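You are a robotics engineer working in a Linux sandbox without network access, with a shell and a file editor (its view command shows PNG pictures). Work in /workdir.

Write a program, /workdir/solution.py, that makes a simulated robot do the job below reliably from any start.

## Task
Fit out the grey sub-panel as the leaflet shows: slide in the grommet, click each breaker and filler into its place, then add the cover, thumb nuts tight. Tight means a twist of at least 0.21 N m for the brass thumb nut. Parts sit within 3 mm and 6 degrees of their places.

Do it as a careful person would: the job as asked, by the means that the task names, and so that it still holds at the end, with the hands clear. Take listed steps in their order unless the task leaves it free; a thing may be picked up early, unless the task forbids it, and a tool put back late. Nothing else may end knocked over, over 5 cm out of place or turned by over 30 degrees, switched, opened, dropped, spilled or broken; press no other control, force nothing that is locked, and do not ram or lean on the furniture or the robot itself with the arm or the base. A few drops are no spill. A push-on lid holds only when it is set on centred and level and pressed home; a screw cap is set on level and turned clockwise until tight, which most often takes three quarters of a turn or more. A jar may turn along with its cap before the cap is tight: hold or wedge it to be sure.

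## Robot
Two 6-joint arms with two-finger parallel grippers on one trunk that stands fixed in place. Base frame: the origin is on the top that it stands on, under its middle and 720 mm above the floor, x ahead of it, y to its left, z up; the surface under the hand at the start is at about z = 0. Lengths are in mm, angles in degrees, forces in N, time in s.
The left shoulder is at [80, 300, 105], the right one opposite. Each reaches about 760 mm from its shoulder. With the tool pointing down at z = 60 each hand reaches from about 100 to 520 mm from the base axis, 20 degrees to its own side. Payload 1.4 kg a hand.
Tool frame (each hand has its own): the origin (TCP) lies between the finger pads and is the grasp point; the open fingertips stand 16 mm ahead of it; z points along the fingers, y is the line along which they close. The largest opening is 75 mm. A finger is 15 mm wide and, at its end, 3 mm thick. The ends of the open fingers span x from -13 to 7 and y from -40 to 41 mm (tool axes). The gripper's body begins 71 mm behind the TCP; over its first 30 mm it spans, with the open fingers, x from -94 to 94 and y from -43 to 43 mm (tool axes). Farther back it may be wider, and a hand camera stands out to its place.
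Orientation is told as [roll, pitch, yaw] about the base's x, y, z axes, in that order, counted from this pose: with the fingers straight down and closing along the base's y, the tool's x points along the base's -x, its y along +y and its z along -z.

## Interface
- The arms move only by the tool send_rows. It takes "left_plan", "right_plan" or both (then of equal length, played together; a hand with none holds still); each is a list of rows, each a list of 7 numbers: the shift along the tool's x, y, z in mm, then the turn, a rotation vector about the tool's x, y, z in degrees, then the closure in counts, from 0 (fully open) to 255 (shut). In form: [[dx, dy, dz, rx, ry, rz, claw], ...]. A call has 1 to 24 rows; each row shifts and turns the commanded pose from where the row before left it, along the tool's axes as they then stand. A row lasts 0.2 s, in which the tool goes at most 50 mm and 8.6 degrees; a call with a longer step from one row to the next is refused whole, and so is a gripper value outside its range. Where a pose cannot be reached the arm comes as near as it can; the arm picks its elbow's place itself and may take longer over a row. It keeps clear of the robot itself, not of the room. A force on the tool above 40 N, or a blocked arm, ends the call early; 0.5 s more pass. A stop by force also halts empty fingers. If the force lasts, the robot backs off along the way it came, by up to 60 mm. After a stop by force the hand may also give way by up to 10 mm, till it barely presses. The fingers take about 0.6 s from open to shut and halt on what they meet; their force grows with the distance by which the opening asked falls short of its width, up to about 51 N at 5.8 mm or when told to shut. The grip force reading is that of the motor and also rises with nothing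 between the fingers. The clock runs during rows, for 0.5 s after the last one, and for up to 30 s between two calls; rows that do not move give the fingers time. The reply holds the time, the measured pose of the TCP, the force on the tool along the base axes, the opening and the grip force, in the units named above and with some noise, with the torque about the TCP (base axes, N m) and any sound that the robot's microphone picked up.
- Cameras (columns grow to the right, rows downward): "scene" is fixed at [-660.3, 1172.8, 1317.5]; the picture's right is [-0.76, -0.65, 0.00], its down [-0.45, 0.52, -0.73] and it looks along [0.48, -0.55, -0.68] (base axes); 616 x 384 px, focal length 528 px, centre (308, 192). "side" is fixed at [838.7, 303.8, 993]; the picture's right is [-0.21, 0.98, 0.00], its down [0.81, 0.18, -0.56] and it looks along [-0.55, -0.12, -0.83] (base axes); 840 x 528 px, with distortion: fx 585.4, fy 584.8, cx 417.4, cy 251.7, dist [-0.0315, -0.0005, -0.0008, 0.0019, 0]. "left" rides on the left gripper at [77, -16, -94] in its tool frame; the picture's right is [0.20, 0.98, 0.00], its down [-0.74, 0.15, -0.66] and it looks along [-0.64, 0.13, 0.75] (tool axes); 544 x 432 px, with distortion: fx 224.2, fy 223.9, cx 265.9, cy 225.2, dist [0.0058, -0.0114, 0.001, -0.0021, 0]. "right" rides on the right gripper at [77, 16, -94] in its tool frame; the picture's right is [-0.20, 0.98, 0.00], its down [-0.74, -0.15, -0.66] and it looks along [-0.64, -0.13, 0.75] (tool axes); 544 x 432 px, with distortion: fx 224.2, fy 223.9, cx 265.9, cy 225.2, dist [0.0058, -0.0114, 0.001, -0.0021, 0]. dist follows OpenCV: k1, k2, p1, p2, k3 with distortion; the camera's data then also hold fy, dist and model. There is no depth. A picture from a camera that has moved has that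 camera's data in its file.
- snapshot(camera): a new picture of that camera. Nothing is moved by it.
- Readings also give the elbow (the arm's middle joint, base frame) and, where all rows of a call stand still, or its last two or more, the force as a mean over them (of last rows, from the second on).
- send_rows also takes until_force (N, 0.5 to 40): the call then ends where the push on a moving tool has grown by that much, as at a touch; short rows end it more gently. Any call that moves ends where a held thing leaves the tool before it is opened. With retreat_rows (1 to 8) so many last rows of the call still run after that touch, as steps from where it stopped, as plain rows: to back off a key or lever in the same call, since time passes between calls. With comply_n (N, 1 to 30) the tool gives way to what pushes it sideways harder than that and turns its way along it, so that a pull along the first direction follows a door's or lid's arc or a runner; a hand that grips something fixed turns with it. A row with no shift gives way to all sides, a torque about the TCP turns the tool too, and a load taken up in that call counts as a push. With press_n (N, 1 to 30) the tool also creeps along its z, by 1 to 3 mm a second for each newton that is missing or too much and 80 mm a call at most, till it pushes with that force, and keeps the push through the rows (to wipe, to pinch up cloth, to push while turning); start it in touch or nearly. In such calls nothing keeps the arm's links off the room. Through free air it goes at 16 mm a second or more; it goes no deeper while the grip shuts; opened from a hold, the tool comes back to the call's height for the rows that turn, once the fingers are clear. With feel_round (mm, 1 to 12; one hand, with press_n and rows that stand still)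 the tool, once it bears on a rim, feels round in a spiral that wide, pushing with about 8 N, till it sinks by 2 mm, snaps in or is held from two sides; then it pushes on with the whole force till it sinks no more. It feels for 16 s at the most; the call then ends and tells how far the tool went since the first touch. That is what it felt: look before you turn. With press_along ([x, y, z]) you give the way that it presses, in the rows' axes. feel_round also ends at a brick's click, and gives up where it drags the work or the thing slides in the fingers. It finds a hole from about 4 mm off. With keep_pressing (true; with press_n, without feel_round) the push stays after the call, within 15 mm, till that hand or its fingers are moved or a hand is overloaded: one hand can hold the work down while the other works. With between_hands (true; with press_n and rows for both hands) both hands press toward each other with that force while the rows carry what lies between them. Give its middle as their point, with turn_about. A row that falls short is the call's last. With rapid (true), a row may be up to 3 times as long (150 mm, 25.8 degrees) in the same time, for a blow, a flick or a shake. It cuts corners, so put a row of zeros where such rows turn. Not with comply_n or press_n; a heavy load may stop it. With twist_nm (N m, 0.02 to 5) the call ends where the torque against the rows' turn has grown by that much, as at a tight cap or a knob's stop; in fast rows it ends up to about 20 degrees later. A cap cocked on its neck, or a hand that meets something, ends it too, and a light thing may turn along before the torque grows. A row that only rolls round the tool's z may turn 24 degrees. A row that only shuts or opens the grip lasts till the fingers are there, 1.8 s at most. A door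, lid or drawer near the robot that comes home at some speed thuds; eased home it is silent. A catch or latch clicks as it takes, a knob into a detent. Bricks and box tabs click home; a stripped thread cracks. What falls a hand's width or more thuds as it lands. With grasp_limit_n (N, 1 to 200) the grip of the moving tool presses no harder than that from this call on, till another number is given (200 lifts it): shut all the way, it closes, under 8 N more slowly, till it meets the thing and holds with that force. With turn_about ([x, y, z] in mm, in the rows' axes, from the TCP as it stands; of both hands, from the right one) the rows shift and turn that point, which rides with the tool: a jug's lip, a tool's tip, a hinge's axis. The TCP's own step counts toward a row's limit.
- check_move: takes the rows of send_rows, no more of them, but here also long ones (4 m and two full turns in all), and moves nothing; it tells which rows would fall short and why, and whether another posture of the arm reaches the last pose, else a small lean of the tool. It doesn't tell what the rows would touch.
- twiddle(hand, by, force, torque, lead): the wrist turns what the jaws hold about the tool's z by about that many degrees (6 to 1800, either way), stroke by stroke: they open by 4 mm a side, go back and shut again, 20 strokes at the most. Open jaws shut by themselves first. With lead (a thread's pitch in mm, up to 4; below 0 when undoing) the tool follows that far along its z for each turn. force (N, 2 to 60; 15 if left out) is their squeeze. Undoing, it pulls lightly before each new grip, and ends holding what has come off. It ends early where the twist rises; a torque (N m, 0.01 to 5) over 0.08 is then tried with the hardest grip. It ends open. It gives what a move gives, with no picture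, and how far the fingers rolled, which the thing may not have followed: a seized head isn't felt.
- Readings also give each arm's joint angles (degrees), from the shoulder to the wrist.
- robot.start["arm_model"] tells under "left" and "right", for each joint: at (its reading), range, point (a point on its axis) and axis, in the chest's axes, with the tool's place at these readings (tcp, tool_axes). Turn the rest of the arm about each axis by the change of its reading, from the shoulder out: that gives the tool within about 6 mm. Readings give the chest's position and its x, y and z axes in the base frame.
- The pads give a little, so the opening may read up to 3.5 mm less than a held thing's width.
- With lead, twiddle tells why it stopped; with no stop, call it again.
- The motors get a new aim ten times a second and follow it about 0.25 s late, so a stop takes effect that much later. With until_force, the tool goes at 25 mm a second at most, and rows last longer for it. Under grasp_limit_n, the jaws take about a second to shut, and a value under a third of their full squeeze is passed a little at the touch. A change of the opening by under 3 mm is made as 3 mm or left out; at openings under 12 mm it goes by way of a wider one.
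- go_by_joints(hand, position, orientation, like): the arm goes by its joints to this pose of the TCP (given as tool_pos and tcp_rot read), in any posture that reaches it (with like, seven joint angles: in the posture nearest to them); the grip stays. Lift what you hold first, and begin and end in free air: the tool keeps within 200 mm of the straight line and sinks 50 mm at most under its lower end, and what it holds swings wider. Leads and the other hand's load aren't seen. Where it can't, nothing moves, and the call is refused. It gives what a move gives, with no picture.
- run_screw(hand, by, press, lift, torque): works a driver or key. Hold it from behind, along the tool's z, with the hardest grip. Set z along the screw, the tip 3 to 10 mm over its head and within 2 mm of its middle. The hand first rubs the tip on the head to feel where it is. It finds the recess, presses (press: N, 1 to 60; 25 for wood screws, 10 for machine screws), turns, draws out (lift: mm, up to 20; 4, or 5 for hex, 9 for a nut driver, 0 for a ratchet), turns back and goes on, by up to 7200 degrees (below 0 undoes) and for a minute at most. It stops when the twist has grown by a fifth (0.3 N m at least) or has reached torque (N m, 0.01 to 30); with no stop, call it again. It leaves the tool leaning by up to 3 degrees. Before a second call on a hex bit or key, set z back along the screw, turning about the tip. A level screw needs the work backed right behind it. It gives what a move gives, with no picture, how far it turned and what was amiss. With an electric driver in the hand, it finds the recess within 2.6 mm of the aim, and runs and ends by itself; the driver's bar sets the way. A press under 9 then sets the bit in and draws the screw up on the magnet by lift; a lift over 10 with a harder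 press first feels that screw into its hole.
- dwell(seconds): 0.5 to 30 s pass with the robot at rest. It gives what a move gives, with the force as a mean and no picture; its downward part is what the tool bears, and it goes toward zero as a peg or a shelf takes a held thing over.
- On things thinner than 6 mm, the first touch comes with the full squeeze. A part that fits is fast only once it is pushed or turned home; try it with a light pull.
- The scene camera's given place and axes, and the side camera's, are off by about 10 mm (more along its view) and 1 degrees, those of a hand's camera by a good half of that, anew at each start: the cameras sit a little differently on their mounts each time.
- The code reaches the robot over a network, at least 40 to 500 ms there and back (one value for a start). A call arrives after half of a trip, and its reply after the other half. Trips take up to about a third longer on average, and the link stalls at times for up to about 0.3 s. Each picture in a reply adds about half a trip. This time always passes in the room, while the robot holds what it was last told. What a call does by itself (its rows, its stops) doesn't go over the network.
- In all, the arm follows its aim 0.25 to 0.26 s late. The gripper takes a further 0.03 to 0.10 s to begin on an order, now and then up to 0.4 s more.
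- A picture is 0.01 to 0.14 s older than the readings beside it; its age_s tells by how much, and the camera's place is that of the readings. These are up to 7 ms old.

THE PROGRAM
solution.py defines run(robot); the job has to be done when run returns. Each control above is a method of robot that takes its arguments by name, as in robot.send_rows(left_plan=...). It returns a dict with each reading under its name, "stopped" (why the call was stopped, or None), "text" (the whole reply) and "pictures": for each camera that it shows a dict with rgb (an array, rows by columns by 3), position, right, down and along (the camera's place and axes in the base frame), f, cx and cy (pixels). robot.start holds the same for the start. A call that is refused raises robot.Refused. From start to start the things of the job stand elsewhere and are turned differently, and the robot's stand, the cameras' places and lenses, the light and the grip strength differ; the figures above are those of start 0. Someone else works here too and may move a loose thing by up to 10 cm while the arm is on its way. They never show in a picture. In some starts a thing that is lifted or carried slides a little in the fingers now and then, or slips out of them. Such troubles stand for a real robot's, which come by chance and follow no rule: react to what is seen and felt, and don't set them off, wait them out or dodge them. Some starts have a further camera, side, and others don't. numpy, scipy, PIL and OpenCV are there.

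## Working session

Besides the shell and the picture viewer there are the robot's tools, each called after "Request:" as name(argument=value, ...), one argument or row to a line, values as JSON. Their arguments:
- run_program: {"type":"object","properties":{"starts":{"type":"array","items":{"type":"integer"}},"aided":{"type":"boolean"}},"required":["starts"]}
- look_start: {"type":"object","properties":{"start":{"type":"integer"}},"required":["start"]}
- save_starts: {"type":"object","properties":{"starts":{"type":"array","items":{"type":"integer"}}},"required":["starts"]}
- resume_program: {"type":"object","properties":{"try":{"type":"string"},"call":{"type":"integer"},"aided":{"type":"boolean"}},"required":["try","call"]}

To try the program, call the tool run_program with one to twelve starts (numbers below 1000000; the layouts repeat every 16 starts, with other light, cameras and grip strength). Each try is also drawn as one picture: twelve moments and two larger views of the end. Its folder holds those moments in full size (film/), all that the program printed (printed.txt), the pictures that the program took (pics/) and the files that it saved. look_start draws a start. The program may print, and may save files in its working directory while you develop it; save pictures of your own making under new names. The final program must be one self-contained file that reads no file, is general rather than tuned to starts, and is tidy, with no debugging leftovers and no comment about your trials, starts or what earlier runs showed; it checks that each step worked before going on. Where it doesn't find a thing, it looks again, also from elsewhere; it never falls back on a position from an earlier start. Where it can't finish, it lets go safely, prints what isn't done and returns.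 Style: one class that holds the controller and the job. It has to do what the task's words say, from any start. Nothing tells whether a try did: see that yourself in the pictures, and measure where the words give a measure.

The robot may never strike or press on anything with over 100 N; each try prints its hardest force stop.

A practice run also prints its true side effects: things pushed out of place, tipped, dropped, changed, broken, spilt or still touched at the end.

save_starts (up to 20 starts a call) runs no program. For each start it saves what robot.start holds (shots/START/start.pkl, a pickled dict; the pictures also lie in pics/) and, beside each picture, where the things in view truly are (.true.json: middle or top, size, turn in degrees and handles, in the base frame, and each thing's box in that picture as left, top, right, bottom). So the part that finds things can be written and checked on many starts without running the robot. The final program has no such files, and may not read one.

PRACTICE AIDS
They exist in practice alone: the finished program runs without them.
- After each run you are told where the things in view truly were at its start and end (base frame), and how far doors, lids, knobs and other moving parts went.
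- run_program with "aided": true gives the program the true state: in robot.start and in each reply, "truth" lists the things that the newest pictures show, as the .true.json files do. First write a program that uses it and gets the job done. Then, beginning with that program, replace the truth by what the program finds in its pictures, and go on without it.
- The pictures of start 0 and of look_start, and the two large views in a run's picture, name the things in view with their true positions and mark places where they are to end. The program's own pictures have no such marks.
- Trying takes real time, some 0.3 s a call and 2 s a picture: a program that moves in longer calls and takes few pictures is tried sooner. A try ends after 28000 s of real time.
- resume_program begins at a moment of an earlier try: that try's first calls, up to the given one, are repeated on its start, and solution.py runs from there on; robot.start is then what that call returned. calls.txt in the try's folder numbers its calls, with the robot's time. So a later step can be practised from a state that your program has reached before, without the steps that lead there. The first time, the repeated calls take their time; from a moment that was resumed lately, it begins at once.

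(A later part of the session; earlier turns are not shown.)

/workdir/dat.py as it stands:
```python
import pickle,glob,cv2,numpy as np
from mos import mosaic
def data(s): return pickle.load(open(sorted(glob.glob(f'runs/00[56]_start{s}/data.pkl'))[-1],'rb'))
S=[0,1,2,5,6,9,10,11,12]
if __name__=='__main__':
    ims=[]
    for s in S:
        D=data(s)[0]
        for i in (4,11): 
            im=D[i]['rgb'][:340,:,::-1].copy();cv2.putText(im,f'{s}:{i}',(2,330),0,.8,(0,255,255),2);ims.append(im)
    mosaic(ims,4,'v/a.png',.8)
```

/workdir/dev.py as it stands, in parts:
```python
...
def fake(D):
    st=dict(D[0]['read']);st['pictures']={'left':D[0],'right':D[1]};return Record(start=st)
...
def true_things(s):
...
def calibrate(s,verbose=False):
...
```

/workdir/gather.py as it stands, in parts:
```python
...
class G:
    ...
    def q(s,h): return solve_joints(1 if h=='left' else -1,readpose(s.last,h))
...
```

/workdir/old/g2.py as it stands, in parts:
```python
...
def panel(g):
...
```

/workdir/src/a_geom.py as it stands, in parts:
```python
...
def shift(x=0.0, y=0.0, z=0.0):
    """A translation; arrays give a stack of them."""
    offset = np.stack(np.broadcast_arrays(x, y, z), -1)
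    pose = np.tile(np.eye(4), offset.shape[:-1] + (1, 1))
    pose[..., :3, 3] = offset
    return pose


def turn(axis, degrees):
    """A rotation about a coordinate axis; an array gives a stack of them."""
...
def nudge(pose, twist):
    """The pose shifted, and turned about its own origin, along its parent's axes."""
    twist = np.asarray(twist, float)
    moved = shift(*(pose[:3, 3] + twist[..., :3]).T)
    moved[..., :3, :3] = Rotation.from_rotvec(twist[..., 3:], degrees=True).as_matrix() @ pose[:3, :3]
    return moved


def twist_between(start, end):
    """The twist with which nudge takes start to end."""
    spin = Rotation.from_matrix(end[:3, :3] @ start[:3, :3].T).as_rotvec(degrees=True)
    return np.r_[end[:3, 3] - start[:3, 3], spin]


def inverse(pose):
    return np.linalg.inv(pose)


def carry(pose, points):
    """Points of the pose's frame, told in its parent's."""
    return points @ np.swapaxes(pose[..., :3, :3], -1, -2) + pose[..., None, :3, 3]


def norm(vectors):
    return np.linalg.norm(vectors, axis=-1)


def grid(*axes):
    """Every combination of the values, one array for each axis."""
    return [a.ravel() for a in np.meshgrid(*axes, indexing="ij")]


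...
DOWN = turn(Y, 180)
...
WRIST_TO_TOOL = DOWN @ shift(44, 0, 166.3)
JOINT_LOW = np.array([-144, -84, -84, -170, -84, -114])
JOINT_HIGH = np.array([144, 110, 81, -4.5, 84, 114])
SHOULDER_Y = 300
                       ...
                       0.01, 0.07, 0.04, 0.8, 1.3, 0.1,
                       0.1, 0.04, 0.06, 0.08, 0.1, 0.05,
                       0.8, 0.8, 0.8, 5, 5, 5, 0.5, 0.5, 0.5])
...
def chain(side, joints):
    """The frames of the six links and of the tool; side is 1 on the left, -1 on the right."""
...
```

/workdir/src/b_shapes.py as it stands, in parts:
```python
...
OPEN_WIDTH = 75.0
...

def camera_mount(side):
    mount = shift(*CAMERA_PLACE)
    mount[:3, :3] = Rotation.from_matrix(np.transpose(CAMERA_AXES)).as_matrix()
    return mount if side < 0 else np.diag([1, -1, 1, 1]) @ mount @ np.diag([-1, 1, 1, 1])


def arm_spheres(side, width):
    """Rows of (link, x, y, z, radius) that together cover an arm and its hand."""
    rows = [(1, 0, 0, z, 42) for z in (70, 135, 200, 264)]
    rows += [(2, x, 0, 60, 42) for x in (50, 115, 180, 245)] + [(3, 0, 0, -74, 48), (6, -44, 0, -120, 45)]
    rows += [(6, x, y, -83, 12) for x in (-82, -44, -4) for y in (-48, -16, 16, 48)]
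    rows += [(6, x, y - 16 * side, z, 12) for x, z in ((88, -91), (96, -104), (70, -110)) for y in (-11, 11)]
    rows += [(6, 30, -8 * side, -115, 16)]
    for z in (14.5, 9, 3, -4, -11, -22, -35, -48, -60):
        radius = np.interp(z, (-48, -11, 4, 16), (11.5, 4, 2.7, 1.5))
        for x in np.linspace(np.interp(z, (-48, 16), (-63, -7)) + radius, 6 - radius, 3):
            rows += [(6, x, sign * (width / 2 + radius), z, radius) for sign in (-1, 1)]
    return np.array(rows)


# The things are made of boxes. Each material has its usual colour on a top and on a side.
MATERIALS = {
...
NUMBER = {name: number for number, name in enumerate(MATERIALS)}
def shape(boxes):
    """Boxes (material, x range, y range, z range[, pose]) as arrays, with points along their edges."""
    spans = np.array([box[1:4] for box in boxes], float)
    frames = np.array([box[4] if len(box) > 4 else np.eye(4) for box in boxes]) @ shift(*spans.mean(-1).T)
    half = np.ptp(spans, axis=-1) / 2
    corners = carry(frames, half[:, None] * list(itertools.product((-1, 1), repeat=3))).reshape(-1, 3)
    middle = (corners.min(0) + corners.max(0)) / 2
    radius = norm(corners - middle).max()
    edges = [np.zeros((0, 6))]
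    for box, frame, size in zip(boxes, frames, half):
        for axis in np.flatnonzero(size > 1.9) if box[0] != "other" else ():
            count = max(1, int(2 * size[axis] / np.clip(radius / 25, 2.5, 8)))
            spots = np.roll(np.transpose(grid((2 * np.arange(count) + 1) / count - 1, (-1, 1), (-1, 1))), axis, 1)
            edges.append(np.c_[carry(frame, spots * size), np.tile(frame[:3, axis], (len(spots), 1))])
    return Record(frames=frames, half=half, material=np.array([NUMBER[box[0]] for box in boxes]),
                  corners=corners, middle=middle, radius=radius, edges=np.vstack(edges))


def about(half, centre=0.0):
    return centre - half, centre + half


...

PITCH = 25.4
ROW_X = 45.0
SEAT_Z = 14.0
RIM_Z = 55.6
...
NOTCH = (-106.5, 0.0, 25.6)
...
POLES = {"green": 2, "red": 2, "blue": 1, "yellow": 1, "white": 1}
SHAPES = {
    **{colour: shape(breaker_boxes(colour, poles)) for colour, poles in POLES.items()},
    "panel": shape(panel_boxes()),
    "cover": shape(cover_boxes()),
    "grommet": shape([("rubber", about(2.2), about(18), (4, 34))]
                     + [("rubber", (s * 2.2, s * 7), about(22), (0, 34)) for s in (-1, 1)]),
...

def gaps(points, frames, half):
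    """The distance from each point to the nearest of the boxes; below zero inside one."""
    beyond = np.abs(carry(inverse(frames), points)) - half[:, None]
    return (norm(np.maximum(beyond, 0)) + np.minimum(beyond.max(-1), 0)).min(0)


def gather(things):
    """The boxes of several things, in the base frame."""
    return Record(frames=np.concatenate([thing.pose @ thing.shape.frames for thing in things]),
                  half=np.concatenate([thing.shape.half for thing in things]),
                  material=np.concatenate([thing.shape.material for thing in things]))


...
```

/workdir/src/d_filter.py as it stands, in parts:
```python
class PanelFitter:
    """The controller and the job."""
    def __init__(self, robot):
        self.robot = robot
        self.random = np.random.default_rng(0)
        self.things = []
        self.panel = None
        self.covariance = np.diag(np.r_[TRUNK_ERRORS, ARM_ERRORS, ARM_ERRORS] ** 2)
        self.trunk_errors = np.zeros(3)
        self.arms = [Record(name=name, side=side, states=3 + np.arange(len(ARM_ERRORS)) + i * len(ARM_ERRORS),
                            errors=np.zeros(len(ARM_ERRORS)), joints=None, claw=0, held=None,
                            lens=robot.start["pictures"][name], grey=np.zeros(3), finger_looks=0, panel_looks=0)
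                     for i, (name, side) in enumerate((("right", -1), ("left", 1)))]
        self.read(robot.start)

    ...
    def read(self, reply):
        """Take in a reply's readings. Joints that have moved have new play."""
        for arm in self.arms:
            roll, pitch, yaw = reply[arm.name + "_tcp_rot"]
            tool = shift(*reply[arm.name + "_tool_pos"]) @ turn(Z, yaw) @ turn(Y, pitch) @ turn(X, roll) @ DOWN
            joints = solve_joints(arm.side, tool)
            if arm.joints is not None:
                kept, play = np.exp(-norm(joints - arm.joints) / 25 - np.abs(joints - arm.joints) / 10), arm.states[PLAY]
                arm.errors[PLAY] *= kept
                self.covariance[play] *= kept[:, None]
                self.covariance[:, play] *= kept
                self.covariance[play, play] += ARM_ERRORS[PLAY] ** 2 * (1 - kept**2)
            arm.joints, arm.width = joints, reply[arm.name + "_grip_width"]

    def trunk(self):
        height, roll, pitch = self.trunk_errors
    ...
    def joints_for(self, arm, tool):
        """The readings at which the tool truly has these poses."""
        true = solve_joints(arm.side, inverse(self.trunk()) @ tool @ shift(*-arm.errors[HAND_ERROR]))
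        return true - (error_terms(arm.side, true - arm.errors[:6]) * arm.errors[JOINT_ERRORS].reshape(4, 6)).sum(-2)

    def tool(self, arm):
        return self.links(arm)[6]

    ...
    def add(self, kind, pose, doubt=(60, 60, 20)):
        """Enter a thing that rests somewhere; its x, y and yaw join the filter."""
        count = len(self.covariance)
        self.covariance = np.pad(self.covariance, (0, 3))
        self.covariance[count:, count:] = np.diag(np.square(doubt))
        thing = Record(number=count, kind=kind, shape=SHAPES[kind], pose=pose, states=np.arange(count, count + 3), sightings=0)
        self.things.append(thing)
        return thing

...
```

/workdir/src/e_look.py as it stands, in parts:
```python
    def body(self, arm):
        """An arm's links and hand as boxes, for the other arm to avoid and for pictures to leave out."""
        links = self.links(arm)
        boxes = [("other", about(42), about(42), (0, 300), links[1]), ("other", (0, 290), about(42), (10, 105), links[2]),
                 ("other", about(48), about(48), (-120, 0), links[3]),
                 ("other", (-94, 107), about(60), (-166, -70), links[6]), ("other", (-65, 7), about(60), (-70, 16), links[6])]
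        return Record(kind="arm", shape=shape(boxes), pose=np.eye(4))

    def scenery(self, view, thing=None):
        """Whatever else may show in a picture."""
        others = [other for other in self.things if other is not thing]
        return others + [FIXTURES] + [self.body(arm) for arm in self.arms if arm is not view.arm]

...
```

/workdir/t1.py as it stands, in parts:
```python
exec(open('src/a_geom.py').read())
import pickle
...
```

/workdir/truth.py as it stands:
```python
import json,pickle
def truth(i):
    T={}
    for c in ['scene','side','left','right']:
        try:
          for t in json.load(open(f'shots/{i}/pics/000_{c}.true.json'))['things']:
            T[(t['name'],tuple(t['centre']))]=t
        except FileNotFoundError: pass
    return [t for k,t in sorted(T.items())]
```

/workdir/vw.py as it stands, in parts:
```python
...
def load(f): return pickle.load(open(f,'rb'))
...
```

View /workdir/v/a.png

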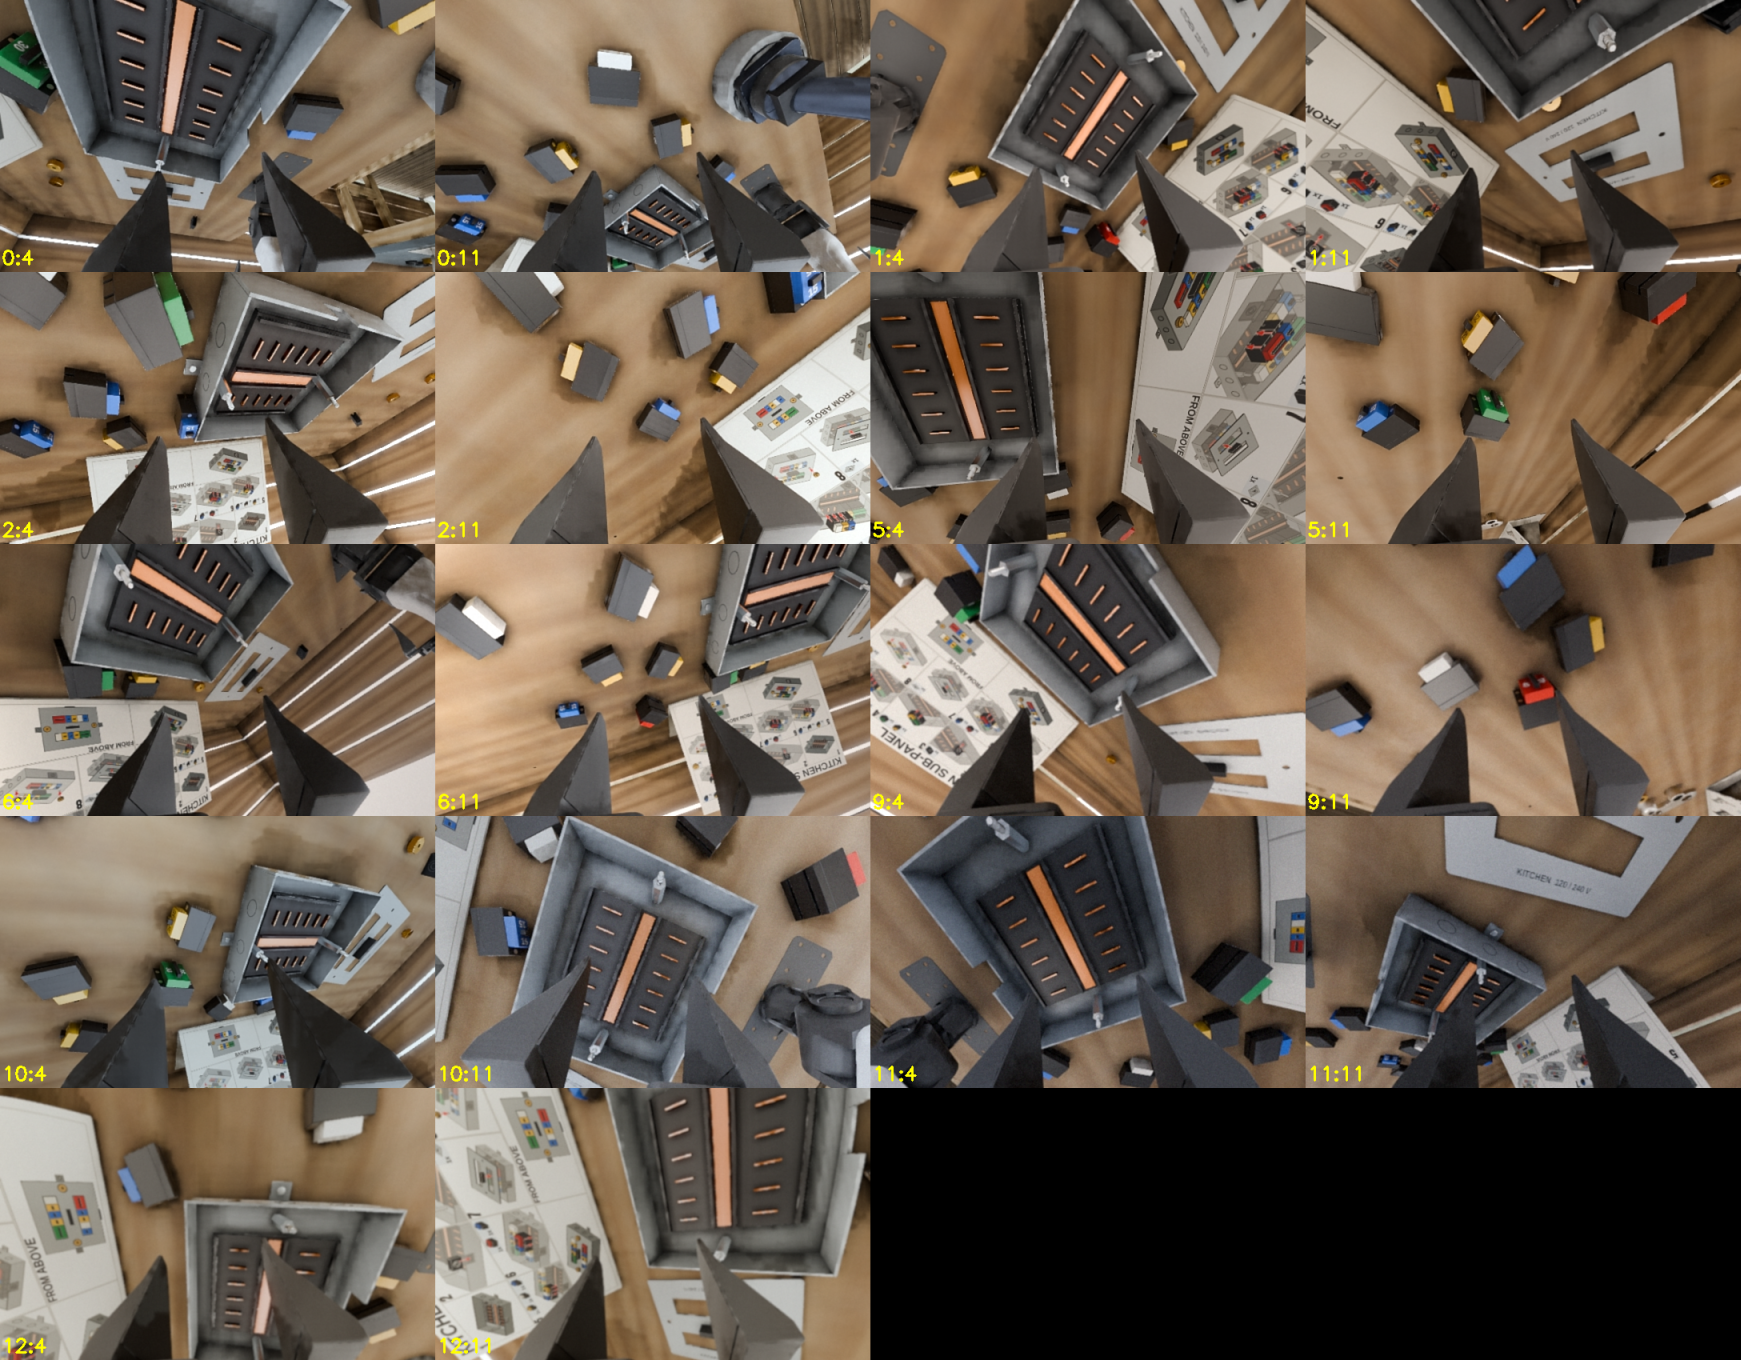

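```bash
cd /workdir; cat runs/006_start15/printed.txt | head -20; cat runs/006_start15/calls.txt | cut -c1-200 | head; export OMP_NUM_THREADS=1 OPENBLAS_NUM_THREADS=1; python3 - <<'E'
from dev import *
st=pickle.load(open('shots/0/start.pkl','rb'))
for j in st['arm_model']['left']['joints'] if 'joints' in st['arm_model']['left'] else [st['arm_model']['left']]: print(j)
for s in S:
    D,tr=data(s)
    print(s,[ (h[0],(q-w[-1]).round(1)[3]) for h,w,q in tr if abs(w[-1][3]+6)<.01], end=' ')
    J,D=calibrate(s); print(J.arms[0].errors[:6],J.arms[1].errors[:6])
E
```

```text
stopped in row 14 (left hand): the arm was blocked; the commanded pose is now the measured one
2 pictures 5.5 6.741366624832153
1 0.3 s snapshot
2 0.9 s snapshot
3 5.5 s send_rows
{'at': [0.33, 25.67, 0.0, 75.91, 80.05, 89.83, 0.4], 'range': [[-148.0, 173.0], [-88.0, 118.0], [0.0, 0.0], [2.0, 175.0], [-88.0, 88.0], [2.0, 178.0], [-118.0, 118.0]], 'point': [[60.0, 300.0, -40.9], [80.0, 299.9, 0.0], [80.0, 299.9, 0.0], [194.4, 299.2, 238.0], [446.4, 297.8, 247.6], [483.8, 297.6, 172.5], [443.3, 297.7, 138.3]], 'axis': [[0.0, 0.0, -1.0], [0.0057, 1.0, 0.0], [0.0, 0.0, 0.0], [0.0057, 1.0, 0.0], [0.0057, 1.0, 0.0], [0.9996, -0.0057, -0.0286], [0.0286, 0.0028, 0.9996]], 'slides': [False, False, False, False, False, False, False], 'tcp': [395.6, 297.3, 8.6], 'tool_axes': [[-0.9996, -0.0012, 0.0286], [-0.0013, 1.0, -0.0028], [-0.0286, -0.0028, -0.9996]]}
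0 [('l', np.float64(0.1)), ('r', np.float64(0.2)), ('r', np.float64(-0.0)), ('l', np.float64(0.0))] [ 1.57  0.39 -0.12  1.15  0.13  2.35] [ 4.23 -5.93  2.95  2.59  0.54 -3.47]
1 [('l', np.float64(-0.3)), ('r', np.float64(-0.3)), ('r', np.float64(0.1)), ('l', np.float64(0.1))] [-1.61  0.7   0.39 -0.15  0.3  -2.36] [-1.8   1.5  -1.19 -2.13  1.93 -1.49]
2 [('l', np.float64(-0.2)), ('r', np.float64(0.2)), ('r', np.float64(0.2)), ('l', np.float64(-0.2))] [ 0.45  1.18 -1.16 -2.1   1.57 -1.03] [ 1.62  0.56 -0.81 -0.02 -1.23  0.66]
5 [('l', np.float64(-0.1)), ('r', np.float64(-0.1)), ('r', np.float64(0.1)), ('l', np.float64(-0.3))] [ 0.13  0.45 -0.13  0.11 -0.13 -1.67] [0.29 0.27 0.27 0.74 0.17 0.5 ]
6 [('l', np.float64(-0.0)), ('r', np.float64(-0.1)), ('r', np.float64(0.0)), ('l', np.float64(0.3))] [ 1.27  0.84 -0.39 -1.74  0.14  0.21] [ 1.69  0.66 -0.03  1.3  -0.59  0.73]
9 [('l', np.float64(-0.0)), ('r', np.float64(-0.2)), ('r', np.float64(-0.1)), ('l', np.float64(0.0))] [-1.31  0.86  0.83  2.73  0.1   3.43] [-0.66  0.9   0.4  -0.04 -1.81 -1.5 ]
10 [('l', np.float64(-0.3)), ('r', np.float64(-0.2)), ('r', np.float64(-0.3)), ('l', np.float64(-0.2))] [-1.8  -0.92  2.24  1.09  1.45 -0.46] [-0.99  0.24  0.06 -0.96 -0.94 -0.27]
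11 [('l', np.float64(-0.0)), ('r', np.float64(-0.1)), ('r', np.float64(-0.2)), ('l', np.float64(-0.2))] [-0.16  0.83  0.41  0.68  0.5   2.09] [-0.21  1.19  0.32  0.93  0.84  1.98]
12 [('l', np.float64(-0.0)), ('r', np.float64(-0.2)), ('r', np.float64(-0.3)), ('l', np.float64(-0.1))] [-1.87  0.12  1.37  0.83 -0.09  1.3 ] [-0.68  1.61 -0.48 -1.39 -1.8  -2.63]
```

View /workdir/runs/006_start15/film.png

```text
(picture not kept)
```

```bash
cd /workdir; python3 - <<'E'
import re
p='src/a_geom.py';s=open(p).read()
s=s.replace('''    spin = Rotation.from_matrix(end[:3, :3] @ start[:3, :3].T).as_rotvec(degrees=True)
    return np.r_[end[:3, 3] - start[:3, 3], spin]''','''    spin = Rotation.from_matrix(end[..., :3, :3] @ np.swapaxes(start[..., :3, :3], -1, -2))
    return np.concatenate([end[..., :3, 3] - start[..., :3, 3], spin.as_rotvec(degrees=True)], -1)''')
s=s.replace('''JOINT_LOW = np.array([-144, -84, -84, -170, -84, -114])
JOINT_HIGH = np.array([144, 110, 81, -4.5, 84, 114])''','''JOINT_LOW = np.array([-144, -84, -68, -170, -84, -114])
JOINT_HIGH = np.array([144, 110, 81, -4.5, 84, 114])''')
s=s.replace('''                       0.1, 0.04, 0.06, 0.08, 0.1, 0.05,''','''                       0.13, 0.07, 0.09, 0.12, 0.15, 0.08,''')
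open(p,'w').write(s)
p='src/b_shapes.py';s=open(p).read()
a=s.index('def arm_spheres');b=s.index('# The things are made of boxes')
s=s[:a]+'''def arm_spheres(side):
    """Rows of link, x, y, z, radius and finger (-1, 1, or 0 for none) that cover an arm with its hand shut."""
    rows = [(1, 0, 0, z, 48, 0) for z in (135, 200, 264)]
    rows += [(2, x, 0, 60, 48, 0) for x in (50, 115, 180, 245)] + [(3, 0, 0, -74, 52, 0), (6, -44, 0, -120, 48, 0)]
    rows += [(6, x, y, -83, 13, 0) for x in (-84, -44, -4) for y in (-48, -16, 16, 48)]
    rows += [(6, x, y - 16 * side, z, 14, 0) for x, z in ((88, -91), (96, -104), (70, -110)) for y in (-11, 11)]
    rows += [(6, 30, -8 * side, -115, 16, 0)]
    for z in (14.5, 9, 3, -4, -11, -22, -35, -48, -60):
        radius = np.interp(z, (-48, -11, 4, 16), (11.5, 4, 2.7, 1.5))
        for x in np.linspace(np.interp(z, (-48, 16), (-63, -7)) + radius, 6 - radius, 3):
            rows += [(6, x, sign * radius, z, radius, sign) for sign in (-1, 1)]
    return np.array(rows)


'''+s[b:]
a=s.index('def gaps(')
s=s[:a]+'''def resting(kind, tumble):
    """The pose in which a thing, so tumbled, rests on the table over the origin."""
    corners = carry(tumble, SHAPES[kind].corners)
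    low, high = corners.min(0), corners.max(0)
    return shift(*-(low + high)[:2] / 2, -low[Z]) @ tumble


def grasps(height, width, yaws, tilts, fitting_tilt=-1):
    """Grasps whose fingertips reach 6 mm past a point over the thing's origin; at yaw 0 they close along y."""
    return [Record(tool=shift(z=height) @ turn(Z, yaw) @ DOWN @ turn(Y, sign * tilt) @ shift(z=-10), width=width,
                   opening=min(width + 22, OPEN_WIDTH), tilt=tilt, fits=tilt <= fitting_tilt)
            for yaw in yaws for tilt in tilts for sign in {1, np.sign(-tilt) or 1}]


GRASPS = {
    **{colour: grasps(26, 58, (90, 270), (0, 8, 16, 30, 42, 45, 48, 60, 75, 90, 105, 120, 135), 16)
       + grasps(26, poles * PITCH - 0.8, (0, 180), (0, 20, 45, 70, 90, 110)) for colour, poles in POLES.items()},
    "grommet": grasps(21, 14, (90, 270), (0, 10, 20, 32, 44), 10) + grasps(19, 44, (0, 180), (0, 20, 45, 70, 90, 110)),
    "cover": grasps(14.5, 12.5, (90, 270), (0, 10, 20, 30, 40), 40),
    "nut": grasps(11, 28, range(0, 360, 30), (0,), 0) + grasps(13, 28, range(0, 360, 30), (20, 35)),
}


'''+s[a:]
open(p,'w').write(s)
p='src/d_filter.py';s=open(p).read()
s=s.replace("joints=None, claw=0, held=None,","joints=None, claw=0, load=None, spheres=arm_spheres(side),")
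s=s.replace('''            arm.joints, arm.width = joints, reply[arm.name + "_grip_width"]
''','''            arm.joints, arm.width = joints, reply[arm.name + "_grip_width"]
            arm.force = np.array(reply[arm.name + "_contact_force"])
''')
open(p,'w').write(s)
p='src/e_look.py';s=open(p).read()
s=s.replace('''        others = [other for other in self.things if other is not thing]
        return others + [FIXTURES] + [self.body(arm) for arm in self.arms if arm is not view.arm]''','''        others = [other for other in self.things + [view.arm.load] if other and other is not thing]
        return others + [FIXTURES] + [self.body(arm) for arm in self.arms if arm is not view.arm]''')
open(p,'w').write(s)
E
cat > src/f_move.py <<'E'

    # Moving.

    def obstacles(self, arm, skip=()):
        """All that the arm has to avoid. Walls and leaflet are taken at their worst until they are placed."""
        wall = WALL_BESIDE_PANEL + (self.panel.pose[Y, 3] if self.panel else -280)
        boxes = [("other", (720, 900), about(2000), (0, 900)), ("other", (-200, 900), (wall, wall + 200), (0, 900))]
        if not any(thing.kind == "leaflet" for thing in self.things):
            boxes.append(("other", (0, 90), about(2000), (0, 320), shift(500) @ turn(Y, 29)))
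        others = [thing for thing in self.things if not any(thing is skipped for skipped in skip)]
        others += [self.body(other) for other in self.arms if other is not arm and not any(other is s for s in skip)]
        return others + [FIXTURES] + [Record(shape=shape([box]), pose=np.eye(4)) for box in boxes]

    def clearance(self, arm, joints, width, obstacles, load=None):
        """How far the arm keeps from everything at each of these readings; load is points in the tool's frame."""
        links, spheres = self.links(arm, joints), arm.spheres
        points = np.concatenate([carry(links[:, link], spheres[spheres[:, 0] == link, 1:4]) for link in (1, 2, 3, 6)], 1)
        points += (spheres[:, 5] * np.reshape(width, (-1, 1)) / 2)[..., None] * links[:, 6, None, :3, Y]
        beside_upper_arm = carry(inverse(links[:, 1]), points[:, spheres[:, 0] == 6])
        beside_upper_arm[..., Z] -= np.clip(beside_upper_arm[..., Z], 0, 264)
        own = (norm(beside_upper_arm) - 50 - spheres[spheres[:, 0] == 6, 4]).min(1)
        radii = spheres[:, 4]
        if load is not None:
            points = np.concatenate([points, carry(links[:, 6], load)], 1)
            radii = np.pad(radii, (0, load.shape[-2]))
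        return np.minimum(own, np.minimum(points[..., Z] - radii, room_around(points, radii, obstacles)).min(1))

    def slack(self, arm, joints):
        """How many degrees the nearest joint is from its limit, as read or truly; -1 out of reach."""
        margins = np.minimum(joints - JOINT_LOW + np.minimum(arm.errors[:6], 0), JOINT_HIGH - joints - np.maximum(arm.errors[:6], 0))
        return np.nan_to_num(margins.min(-1), nan=-1)

    def eased(self, arm, tools):
        """Readings for these tool poses, leant outward as little as brings them within reach, and that lean."""
        outward = tools[..., :2, 3] - (60, arm.side * SHOULDER_Y)
        bearing = shift(*np.moveaxis(tools[..., :3, 3], -1, 0)) @ turn(Z, np.degrees(np.arctan2(outward[..., Y], outward[..., X])))
        joints, leans = np.full(tools.shape[:-2] + (6,), np.nan), np.zeros(tools.shape[:-2])
        for lean in (24, 16, 10, 6, 3, 0):
            trial = self.joints_for(arm, bearing @ turn(Y, -lean) @ inverse(bearing) @ tools)
            good = self.slack(arm, trial) > 0.5
            joints[good], leans[good] = trial[good], lean
        return joints, leans

    def send(self, arm, rows, **options):
        """Send rows of shift and turn, with the arm's present claw; the last reply."""
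        for first in range(0, len(rows), 24):
            plan = [[*map(float, row), arm.claw] for row in rows[first:first + 24]]
            reply = self.robot.send_rows(**{arm.name + "_plan": plan}, **options)
            self.read(reply)
            if reply["stopped"]:
                break
        return reply

    def follow(self, arm, way, pace, **options):
        """Go through these readings, from the present ones, at a share of the top speed."""
        tools = [chain(arm.side, arm.joints)[6:]]
        for start, end in zip([arm.joints] + way, way):
            coarse = chain(arm.side, np.linspace(start, end, 9))[:, 6]
            steps = twist_between(coarse[:-1], coarse[1:])
            count = int(8 * max(norm(steps[:, :3]).max() / 46, norm(steps[:, 3:]).max() / 8) / pace) + 1
            tools.append(chain(arm.side, np.linspace(start, end, count + 1)[1:])[:, 6])
        tools = np.concatenate(tools)
        rows = twist_between(np.eye(4), inverse(tools[:-1]) @ tools[1:])
        return self.send(arm, np.r_[rows, np.zeros((0 if options else 1, 6))], **options)

    def route(self, arm, goal, width):
        """Readings by way of which the arm gets clear to the goal."""
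        obstacles, span = self.obstacles(arm), goal - arm.joints
        load = carry(arm.load.grip, arm.load.shape.hull) if arm.load else None
        ends = self.clearance(arm, np.array([arm.joints, goal]), width, obstacles, load)
        for scale in (0, 4, 8, 12, 16, 22, 30, 30, 40, 40, 50, 50):
            detours = self.random.normal(size=(12 if scale else 1, 2, 6)) * 0.4 + self.random.normal(size=(12 if scale else 1, 1, 6))
            detours = scale * (detours * (0.4, 0.7, 0.7, 0.6, 0.5, 0.5) - (0, 0.7, 0.4, 0, 0, 0))
            vias = np.clip(arm.joints + np.outer((0.1, 0.9), span) + detours, JOINT_LOW + 5, JOINT_HIGH - 5) if scale else [[]]
            for via in vias:
                way = [arm.joints, *via, goal]
                path = np.concatenate([np.linspace(a, b, int(np.abs(b - a).max() / 2.5) + 3) for a, b in zip(way, way[1:])])
                gone = np.r_[0, np.cumsum(norm(np.diff(chain(arm.side, path)[:, 6, :3, 3], axis=0)))]
                wanted = np.minimum(ends[0] - 1.5 + 0.15 * gone, ends[1] - 1.5 + 0.15 * (gone[-1] - gone)).clip(None, self.berth(arm))
                if all((self.clearance(arm, path[part], width, obstacles, load) > wanted[part]).all()
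                       for part in (slice(2, None, 5), slice(None))):
                    return way[1:]
        raise RuntimeError(f"no clear way for the {arm.name} arm")

    @staticmethod
    def berth(arm):
        """The distance to keep from things on the way."""
        return 16 if arm.panel_looks > 3 else 35

    def travel(self, arm, goal, width=None):
        """Go through free air to these readings; empty fingers go to the width on the way."""
        if width is not None:
            arm.claw = claw_for(width)
        for pace in (0.9, 0.5, 0.3):
            reply = self.follow(arm, self.route(arm, goal, max(arm.width, width or 0)), pace)
            self.check_load(arm)
            if not reply["stopped"]:
                return
        raise RuntimeError(f"the {arm.name} arm is held up: {reply['stopped']}")

    def glide(self, arm, tool, pace=0.3, **options):
        """Go straight to a true pose of the tool, leaning only where it is out of reach."""
        start = self.tool(arm)
        twist = twist_between(start, tool)
        shares = np.linspace(0, 1, int(norm(twist[:3]) / 20) + 2)[1:]
        way = self.eased(arm, nudge(start, np.outer(shares, twist)))[0]
        if np.isnan(way).any():
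            raise RuntimeError(f"the {arm.name} arm cannot reach")
        return self.follow(arm, list(way), pace, **options)

    def settle(self, arm, tool, tolerance, tries=4):
        """Correct what the soft joints leave of a short move."""
        for _ in range(tries):
            miss = twist_between(self.tool(arm), tool)
            if norm(miss[:3]) + 0.5 * norm(miss[3:]) < tolerance:
                return
            if self.glide(arm, tool)["stopped"]:
                raise RuntimeError(f"the {arm.name} hand has met something")

    def rest(self, arm, count=2, **options):
        """Rows that stand still."""
        return self.send(arm, np.zeros((count, 6)), **options)

    def set_fingers(self, arm, width, **options):
        arm.claw = claw_for(width)
        return self.rest(arm, 3, **options)

    def park(self, arm):
        """Fold the arm away to its own side."""
        postures = np.array([(arm.side * swing, -20, 18, -12, 0, 0) for swing in (95, 75, 55, 35, 15, 0, -20)], float)
        room = self.clearance(arm, postures, OPEN_WIDTH, self.obstacles(arm))
        posture = postures[room.clip(None, 36).argmax()]
        if np.abs(posture - arm.joints).max() > 4:
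            self.travel(arm, posture, OPEN_WIDTH)

    def engage(self, arm):
        """Make room for the arm that is to work."""
        for other in self.arms:
            if other is not arm:
                self.park(other)
E
cat > src/g_plan.py <<'E'

    # Planning which hand takes a thing how, and where it is set down on the way.

    def station_costs(self, arm, thing, pose, holds, lift, level):
        """The cost of taking or leaving the thing at a pose by each of the grasps; inf where that can't be done.

        The thing comes or goes by a lift, of which the first part is level."""
        grips = np.array([hold.tool for hold in holds])
        tools, openings = pose @ grips, np.array([hold.opening for hold in holds])
        obstacles = self.obstacles(arm, skip=[thing] + self.arms)
        exact = self.joints_for(arm, np.stack([tools, shift(z=level) @ tools]))
        eased, leans = self.eased(arm, np.stack([tools @ shift(z=-BACK_OFF), shift(z=lift) @ tools]))
        slack = self.slack(arm, exact).min(0)
        good = (slack > 1) & np.isfinite(eased).all((0, 2)) & (leans[0] <= 16)
        costs = np.full(len(holds), np.inf)
        if good.any():
            touch, backed, lifted, openings = exact[0, good], eased[0, good], eased[1, good], openings[good]
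            empty = self.clearance(arm, np.r_[touch, (touch + backed) / 2, backed], np.tile(openings, 3), obstacles)
            loaded = self.clearance(arm, lifted, openings, obstacles, carry(inverse(grips[good]), thing.shape.hull))
            tips = carry(tools[good], np.array([(-7, 0, 16), (6, 0, 16)]))[..., Z].min(1)
            room = np.minimum(empty.reshape(3, -1).min(0), loaded)
            crowding = np.where(room > tips - 1.5, 0.3, 1) * 8 / room.clip(0.1)
            costs[good] = np.where(room > 2, crowding + 3 / slack[good] + leans[:, good].sum(0) / 15, np.inf)
        return costs

    def spots(self, thing, count):
        """Random poses in which the thing could rest on the open table."""
        tumbles = [np.eye(4)] + [turn(X, 90)] * (thing.kind in POLES)
        rests = np.array([resting(thing.kind, tumble) for tumble in tumbles])[self.random.integers(len(tumbles), size=4 * count)]
        x, y, yaw = self.random.uniform((110, -450, 0), (480, 500, 360), (4 * count, 3)).T
        poses = shift(x, y + self.panel.pose[Y, 3]) @ turn(Z, yaw) @ rests
        obstacles = self.obstacles(None, skip=[thing] + self.arms)
        outline = carry(poses, thing.shape.footprint)
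        outline[..., Z] = 2
        return poses[room_around(outline, 0, obstacles).min(1) > 24][:count]

    def plan(self, thing, goals, lift, level):
        """The first move of the cheapest chain that brings the thing to one of the goals, and the chain's cost."""
        holds = GRASPS[thing.kind]
        poses = np.r_[thing.pose[None], goals, self.spots(thing, 700)]
        places = np.array([carry(pose, thing.shape.middle[None])[0] for pose in poses])
        is_goal = (np.arange(len(poses)) > 0) & (np.arange(len(poses)) <= len(goals))
        grips = np.array([hold.tool for hold in holds])
        costs = np.full((len(poses), len(self.arms), len(holds)), np.inf)
        possible = (poses[:, None, Z, :3] * grips[:, :3, Z]).sum(-1) < -0.65
        possible[is_goal] &= [hold.fits for hold in holds]
        for a, arm in enumerate(self.arms):
            p, h = np.nonzero(possible & (norm(places[:, :2] - (60, arm.side * SHOULDER_Y)) < 670)[:, None])
            slack = self.slack(arm, self.joints_for(arm, poses[p] @ grips[h]))
            costs[p, a, h] = np.where(slack > 1, 1 + 3 / slack.clip(1), np.inf)
        extra = np.zeros_like(costs)
        extra[is_goal] = [hold.tilt / 5 for hold in holds]
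        extra[1:] += (norm(places[1:] - places[0]) + norm(places[1:] - places[1]))[:, None, None] / 400
        for a, h in thing.failures:
            extra[0, a, h] += 4
        checked = np.zeros(len(poses), bool)
        for _ in range(120):
            total, steps = cheapest_chain((costs + extra).reshape(len(poses), -1), is_goal)
            if not np.isfinite(total):
                break
            unchecked = [p for p in [0] + [p for _, p in steps] if not checked[p]]
            if not unchecked:
                (a, h), p = divmod(steps[0][0], len(holds)), steps[0][1]
                return Record(thing=thing, arm=self.arms[a], hold=holds[h], choice=(a, h), pose=poses[p], last=is_goal[p], cost=total)
            p = unchecked[0]
            checked[p] = True
            for a, arm in enumerate(self.arms):
                open_ = np.flatnonzero(np.isfinite(costs[p, a]))
                if len(open_):
                    heights = (lift, level) if is_goal[p] else (LIFT, 0)
                    costs[p, a, open_] = self.station_costs(arm, thing, poses[p], [holds[h] for h in open_], *heights)
        return None
E
python3 - <<'E'
p='/workdir/src/b_shapes.py';s=open(p).read()
s=s.replace('''    return Record(frames=frames, half=half, material=np.array([NUMBER[box[0]] for box in boxes]),
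                  corners=corners, middle=middle, radius=radius, edges=np.vstack(edges))''','''    edges = np.vstack(edges)
    spans = zip(corners.min(0), corners.max(0))
    lattice = np.transpose(grid(*(np.linspace(low, high, min(int((high - low) / 22) + 2, 12)) for low, high in spans)))
    return Record(frames=frames, half=half, material=np.array([NUMBER[box[0]] for box in boxes]), edges=edges,
                  corners=corners, middle=middle, radius=radius, footprint=lattice,
                  hull=np.r_[corners[::len(corners) // 50 + 1], edges[::len(edges) // 60 + 1, :3]])''')
s=s.replace('''def gather(things):''','''def room_around(points, radii, things):
    """How far each of the spheres is from the nearest of the things, up to 40 mm."""
    room, radii = np.full(points.shape[:-1], 40.0), np.broadcast_to(radii, points.shape[:-1])
    low, high = points - (radii + 40)[..., None], points + (radii + 40)[..., None]
    for thing in things:
        corners = carry(thing.pose, thing.shape.corners)
        near = np.ones(room.shape, bool)
        for axis in (Z, Y, X):
            near &= (low[..., axis] < corners[:, axis].max()) & (high[..., axis] > corners[:, axis].min())
        if near.any():
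            distances = gaps(points[near], thing.pose @ thing.shape.frames, thing.shape.half) - radii[near]
            room[near] = np.minimum(room[near], distances)
    return room


def cheapest_chain(costs, is_goal, step_cost=6):
    """The cheapest way from pose 0 to a goal in up to four moves, as (grasp, pose) pairs, with its cost.

    costs[pose, grasp] is paid at both ends of a move."""
    values, choices = np.where(is_goal, 0, np.inf), []
    for _ in range(4):
        arrivals = costs + values[:, None]
        departures = costs + arrivals.min(0) + step_cost
        choices.append((departures.argmin(1), arrivals.argmin(0)))
        values = np.where(is_goal, 0, departures.min(1))
    steps, pose = [], 0
    for grasp_at, pose_by in reversed(choices):
        if not is_goal[pose]:
            steps.append((grasp_at[pose], pose_by[grasp_at[pose]]))
            pose = steps[-1][1]
    return values[0], steps


def gather(things):''')
s=s.replace('''def camera_mount(side):''','''def claw_for(width):
    return int(round(np.clip(255 * (1 - width / OPEN_WIDTH), 0, 255)))


def camera_mount(side):''')
s=s.replace('''PITCH = 25.4
''','''WALL_BESIDE_PANEL = 690.0
BACK_OFF = 45.0
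LIFT = 35.0
PITCH = 25.4
''')
open(p,'w').write(s)
p='/workdir/src/d_filter.py';s=open(p).read()
s=s.replace("states=np.arange(count, count + 3), sightings=0)","states=np.arange(count, count + 3), sightings=0,\n                       failures=[])")
open(p,'w').write(s)
E
cat > t12.py <<'E'
from dev import *
PY={0:137,1:-164,2:345,4:-65,5:-259,6:45,9:-267,10:334,11:-261,12:-172}
FAR=[('green',50.8),('yellow',12.7),('blue',-12.7),('yellow',-38.1),('white',-63.5)];NEAR=[('blue',63.5),('white',38.1),('yellow',12.7),('blue',-12.7),('red',-50.8)]
D=data(0)[0]
for s in map(int,sys.argv[1:]):
    J=PanelFitter(fake(D));J.panel=J.add('panel',shift(293,PY[s]))
    for k,P in true_things(s): J.add(k,P)
    jobs=[('grommet',shift(*NOTCH)@shift(z=-4),45,36)]+[(k,shift(x,y,SEAT_Z),72,12) for x,R in((45,FAR),(-45,NEAR)) for k,y in R]+[('cover',shift(z=RIM_Z),50,26),('nut',shift(0,103,58.1),45,24),('nut',shift(0,-103,58.1),45,24)]
    out=[];t0=time.time()
    for k,G,lift,level in jobs:
        goals=J.panel.pose@G@turn(Z,np.array([0,180.]) if k!='nut' else np.array([0.]));o=k[:3]+':'
        for n in range(5):
            P=[p for p in [J.plan(t,goals,lift,level) for t in J.things if t.kind==k and not hasattr(t,'done')] if p]
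            if not P: o+='NONE';break
            m=min(P,key=lambda p:p.cost);o+='%s%d(%.0f)'%(m.arm.name[0],m.hold.tilt,m.cost);m.thing.pose=m.pose
            if m.last: m.thing.done=1;break
        out.append(o)
    print(s,'%.0fs'%(time.time()-t0),' '.join(out))
E
export OMP_NUM_THREADS=1 OPENBLAS_NUM_THREADS=1; (python3 t12.py 0 1 2 4 5 > o1.txt 2>&1 & python3 t12.py 6 9 10 11 12 > o2.txt 2>&1; wait; cat o1.txt o2.txt)
```

```text
0 27s gro:l0(8) gre:l90(30)l45(18)l0(8) yel:r90(26)r45(17)l0(8) blu:r45(17)l0(8) yel:r90(25)r45(16)l0(8) whi:r48(20)r8(11) blu:r90(26)r45(17)l0(8) whi:r90(27)r45(17)l0(8) yel:r105(25)r45(16)l0(8) blu:r90(27)l48(17)l0(8) red:r45(19)r0(9) cov:l0(9) nut:l0(11) nut:l0(10)
1 22s gro:r0(9) gre:r75(28)r45(18)r8(10) yel:r105(27)r45(17)r0(8) blu:r90(25)r45(17)r0(8) yel:r90(27)r45(17)r0(8) whi:r45(16)r0(8) blu:r90(29)r45(20)r16(11) whi:r120(29)r45(17)r0(8) yel:r105(27)l45(17)r0(8) blu:NONE red:NONE cov:r20(13) nut:r0(9) nut:l0(20)r0(9)
2 23s gro:l32(18)l0(8) gre:l75(27)l48(19)l0(8) yel:r45(19)l8(10) blu:r105(27)r45(18)l0(8) yel:r45(19)l0(8) whi:l45(16)l0(8) blu:l45(18)l0(8) whi:l45(17)l0(8) yel:r45(17)l0(8) blu:NONE red:l75(26)l48(17)l0(8) cov:l0(9) nut:l35(18)l0(9) nut:l35(20)l0(9)
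4 25s gro:l0(9) gre:r45(19)r8(10) yel:r90(27)r45(19)r0(9) blu:r75(26)r45(17)r0(8) yel:r105(29)r45(17)r0(8) whi:r45(17)r0(8) blu:r75(28)r48(20)l0(9) whi:NONE yel:r90(31)r45(17)r0(8) blu:NONE red:r90(23)r45(15)r0(8) cov:l10(11) nut:l0(9) nut:l20(20)r0(9)
5 20s gro:l20(19)r0(8) gre:r42(20)r0(9) yel:r90(26)r45(16)r0(8) blu:r45(18)r0(8) yel:r45(17)r0(7) whi:r45(17)r0(8) blu:r48(19)r0(8) whi:r90(26)r45(17)r0(8) yel:r90(27)r45(17)r0(8) blu:NONE red:r120(25)r45(16)r0(8) cov:r0(9) nut:r0(9) nut:l20(20)r0(9)
6 31s gro:l0(8) gre:NONE yel:r90(28)r45(18)l0(8) blu:r45(19)r0(10) yel:r90(25)r45(17)r0(9) whi:r48(18)r0(8) blu:l45(19)l0(8) whi:r90(26)r45(18)l0(9) yel:l75(27)r45(17)r0(8) blu:r90(29)r45(16)l0(8) red:r105(25)r45(16)r0(8) cov:l0(9) nut:l0(9) nut:l0(11)
9 18s gro:NONE gre:r90(28)r48(26)r48(17)r0(8) yel:r90(27)r45(19)r0(8) blu:r48(19)r0(8) yel:r105(28)r45(18)r0(8) whi:r90(24)r45(16)r0(8) blu:r90(26)r45(17)r0(8) whi:NONE yel:NONE blu:NONE red:r45(16)r0(7) cov:r0(9) nut:l20(19)r0(9) nut:NONE
10 20s gro:l0(8) gre:r48(21)l0(8) yel:r45(16)l0(8) blu:r45(17)l0(8) yel:r45(19)l0(8) whi:l45(17)l0(8) blu:r45(17)l0(8) whi:l90(26)r45(17)l0(8) yel:r105(26)l45(17)l0(8) blu:l75(28)l45(16)l0(8) red:l90(24)r45(16)l0(8) cov:l0(9) nut:l0(9) nut:l35(20)l0(9)
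11 16s gro:l20(19)r0(9) gre:r105(32)r48(21)r0(9) yel:r45(18)r0(8) blu:r45(17)r0(8) yel:r45(17)r0(8) whi:r45(16)r0(8) blu:r45(18)r0(9) whi:r90(27)r45(16)r0(8) yel:r120(29)r45(17)r0(8) blu:NONE red:r0(8) cov:r0(9) nut:l20(19)r0(9) nut:NONE
12 20s gro:l20(18)r0(8) gre:r105(31)r45(20)r8(11) yel:r90(26)l45(19)r0(9) blu:r90(27)r45(18)r0(8) yel:r90(26)r45(17)r0(8) whi:r90(23)r45(16)r0(8) blu:r45(20)r16(11) whi:r90(27)r45(17)r0(8) yel:NONE blu:r90(27)r45(17)r0(8) red:r45(16)r0(8) cov:r10(11) nut:l0(12) nut:l20(20)r0(9)
```

```bash
cd /workdir; cat >> t12.py <<'E'
    print('   left:',[(t.kind,carry(t.pose,t.shape.middle[None])[0].round().tolist()) for t in J.things if not hasattr(t,'done') and t.kind not in('panel','leaflet')],len(J.things))
E
export OMP_NUM_THREADS=1 OPENBLAS_NUM_THREADS=1; (python3 t12.py 1 2 4 5 > o1.txt 2>&1 & python3 t12.py 6 9 11 12 > o2.txt 2>&1; wait; cat o1.txt o2.txt | sed 's/^\([0-9]*\) .*/\1/')
```

```text
1

2

4

5

6

9

11

12
```

```bash
cd /workdir; grep -h left: o1.txt o2.txt; grep -ho '[a-z]*:NONE\|^[0-9]*' o1.txt o2.txt | tr '\n' ' '
```

```text
   left: [('blue', [530.0, -519.0, 12.0]), ('red', [480.0, -357.0, 25.0])] 15
   left: [('blue', [374.0, 201.0, 30.0])] 16
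   left: [('blue', [159.0, -288.0, 12.0]), ('white', [436.0, -71.0, 12.0])] 16
   left: [('blue', [168.0, -404.0, 12.0])] 16
   left: [('green', [436.0, -53.0, 25.0])] 16
   left: [('grommet', [62.0, 67.0, 17.0]), ('blue', [341.0, -435.0, 12.0]), ('nut', [507.0, 9.0, 9.0]), ('white', [535.0, -615.0, 12.0]), ('yellow', [143.0, -279.0, 30.0])] 15
   left: [('blue', [528.0, -559.0, 12.0]), ('nut', [147.0, 299.0, 9.0])] 15
   left: [('yellow', [149.0, -210.0, 12.0])] 16
1 blu:NONE red:NONE 2 blu:NONE 4 whi:NONE blu:NONE 5 blu:NONE 6 gre:NONE 9 gro:NONE whi:NONE yel:NONE blu:NONE nut:NONE 11 blu:NONE nut:NONE 12 yel:NONE 
```

```bash
cd /workdir; cat > t13.py <<'E'
from dev import *
D=data(0)[0]
PP={}
for s in S: PP[s]=pickle.load(open(f'cal{s}.pkl','rb'))[1][0][1]
PP[4]=shift(290,-65)
for s,xy in [(2,(374,201)),(4,(159,-288)),(4,(436,-71)),(5,(168,-404)),(6,(436,-53)),(9,(62,67)),(9,(341,-435)),(9,(143,-279)),(11,(147,299)),(12,(149,-210))]:
    J=PanelFitter(fake(D));J.panel=J.add('panel',PP[s])
    for k,P in true_things(s):
        if k=='leaflet' or norm(carry(P,SHAPES[k].middle[None])[0,:2]-xy)<5: t=J.add(k,P);T=t if k!='leaflet' else globals().get('T')
    H=[h for h in GRASPS[T.kind] if (T.pose@h.tool)[2,2]<-.65];o=[]
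    for arm in J.arms:
        tools=T.pose@np.array([h.tool for h in H]);q=J.joints_for(arm,tools);sl=J.slack(arm,q);ok=np.flatnonzero(sl>1)
        if not len(ok): continue
        w=np.array([H[i].opening for i in ok]);obs=J.obstacles(arm,skip=[T]+J.arms)
        c=np.array([J.clearance(arm,q[ok],w,ob) for ob in [[]]+[[x] for x in obs]]);cs=J.station_costs(arm,T,T.pose,[H[i] for i in ok],35,0)
        for i in np.argsort(-c.min(0))[:3]: o.append('%s t%d w%d room %.1f by %s c%.0f'%(arm.name[0],H[ok[i]].tilt,H[ok[i]].width,c[:,i].min(),(['self']+[getattr(x,'kind','wall') for x in obs])[c[:,i].argmin()],cs[i]))
    print(s,T.kind,xy,PP[s][:2,3].round(),len(H),o)
E
export OMP_NUM_THREADS=1 OPENBLAS_NUM_THREADS=1; python3 t13.py
```

```text
2 blue (374, 201) [296. 342.] 36 ['r t45 w24 room 7.8 by panel cinf', 'r t48 w58 room -8.2 by panel cinf', 'l t30 w58 room 12.9 by panel cinf', 'l t0 w24 room 11.3 by panel cinf', 'l t20 w24 room 10.1 by panel cinf']
4 blue (159, -288) [290. -65.] 18 ['r t105 w58 room -5.3 by self cinf', 'r t120 w58 room -5.3 by self cinf', 'r t45 w58 room -18.6 by fixtures cinf', 'l t135 w58 room -12.6 by panel cinf', 'l t120 w58 room -13.0 by fixtures cinf']
4 white (436, -71) [290. -65.] 18 ['r t90 w58 room 6.1 by self cinf', 'r t105 w58 room -2.5 by panel cinf', 'r t120 w58 room -8.5 by panel cinf', 'l t135 w58 room -6.8 by panel cinf', 'l t105 w58 room -7.4 by panel cinf', 'l t120 w58 room -8.5 by panel cinf']
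5 blue (168, -404) [ 294. -258.] 18 ['r t120 w58 room 1.6 by self cinf', 'r t135 w58 room -3.0 by fixtures cinf', 'r t135 w58 room -3.3 by self cinf']
6 green (436, -53) [293.  43.] 18 ['r t90 w58 room -1.4 by panel cinf', 'r t75 w58 room -2.7 by panel cinf', 'r t135 w58 room -3.0 by panel cinf', 'l t75 w58 room -2.7 by panel cinf', 'l t60 w58 room -3.8 by panel cinf', 'l t48 w58 room -14.6 by panel cinf']
9 grommet (62, 67) [ 279. -259.] 28 ['r t20 w44 room 10.8 by self c0', 'r t0 w44 room 4.6 by fixtures c2', 'r t20 w44 room -15.1 by fixtures cinf', 'l t45 w44 room 11.1 by fixtures cinf', 'l t45 w44 room 9.5 by self c0', 'l t32 w14 room -13.7 by wall cinf']
9 blue (341, -435) [ 279. -259.] 18 ['r t75 w58 room -0.6 by panel cinf', 'r t90 w58 room -3.0 by panel cinf', 'r t105 w58 room -5.9 by panel cinf']
9 yellow (143, -279) [ 279. -259.] 36 ['r t45 w24 room -14.5 by self cinf', 'r t30 w58 room -16.2 by fixtures cinf', 'r t42 w58 room -19.4 by self cinf', 'l t42 w58 room -26.1 by fixtures cinf', 'l t48 w58 room -26.1 by fixtures cinf', 'l t45 w58 room -26.5 by fixtures cinf']
11 nut (147, 299) [ 289. -260.] 60 ['r t35 w28 room -22.8 by fixtures cinf', 'r t35 w28 room -41.5 by fixtures cinf', 'l t35 w28 room -13.4 by self cinf', 'l t20 w28 room -13.7 by wall cinf', 'l t35 w28 room -13.7 by self cinf']
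12 yellow (149, -210) [ 290. -163.] 18 ['r t60 w58 room -13.1 by panel cinf', 'r t75 w58 room -18.9 by self cinf', 'r t48 w58 room -19.4 by panel cinf', 'l t42 w58 room 0.1 by panel cinf', 'l t45 w58 room 0.1 by panel cinf', 'l t48 w58 room 0.1 by panel cinf']
```

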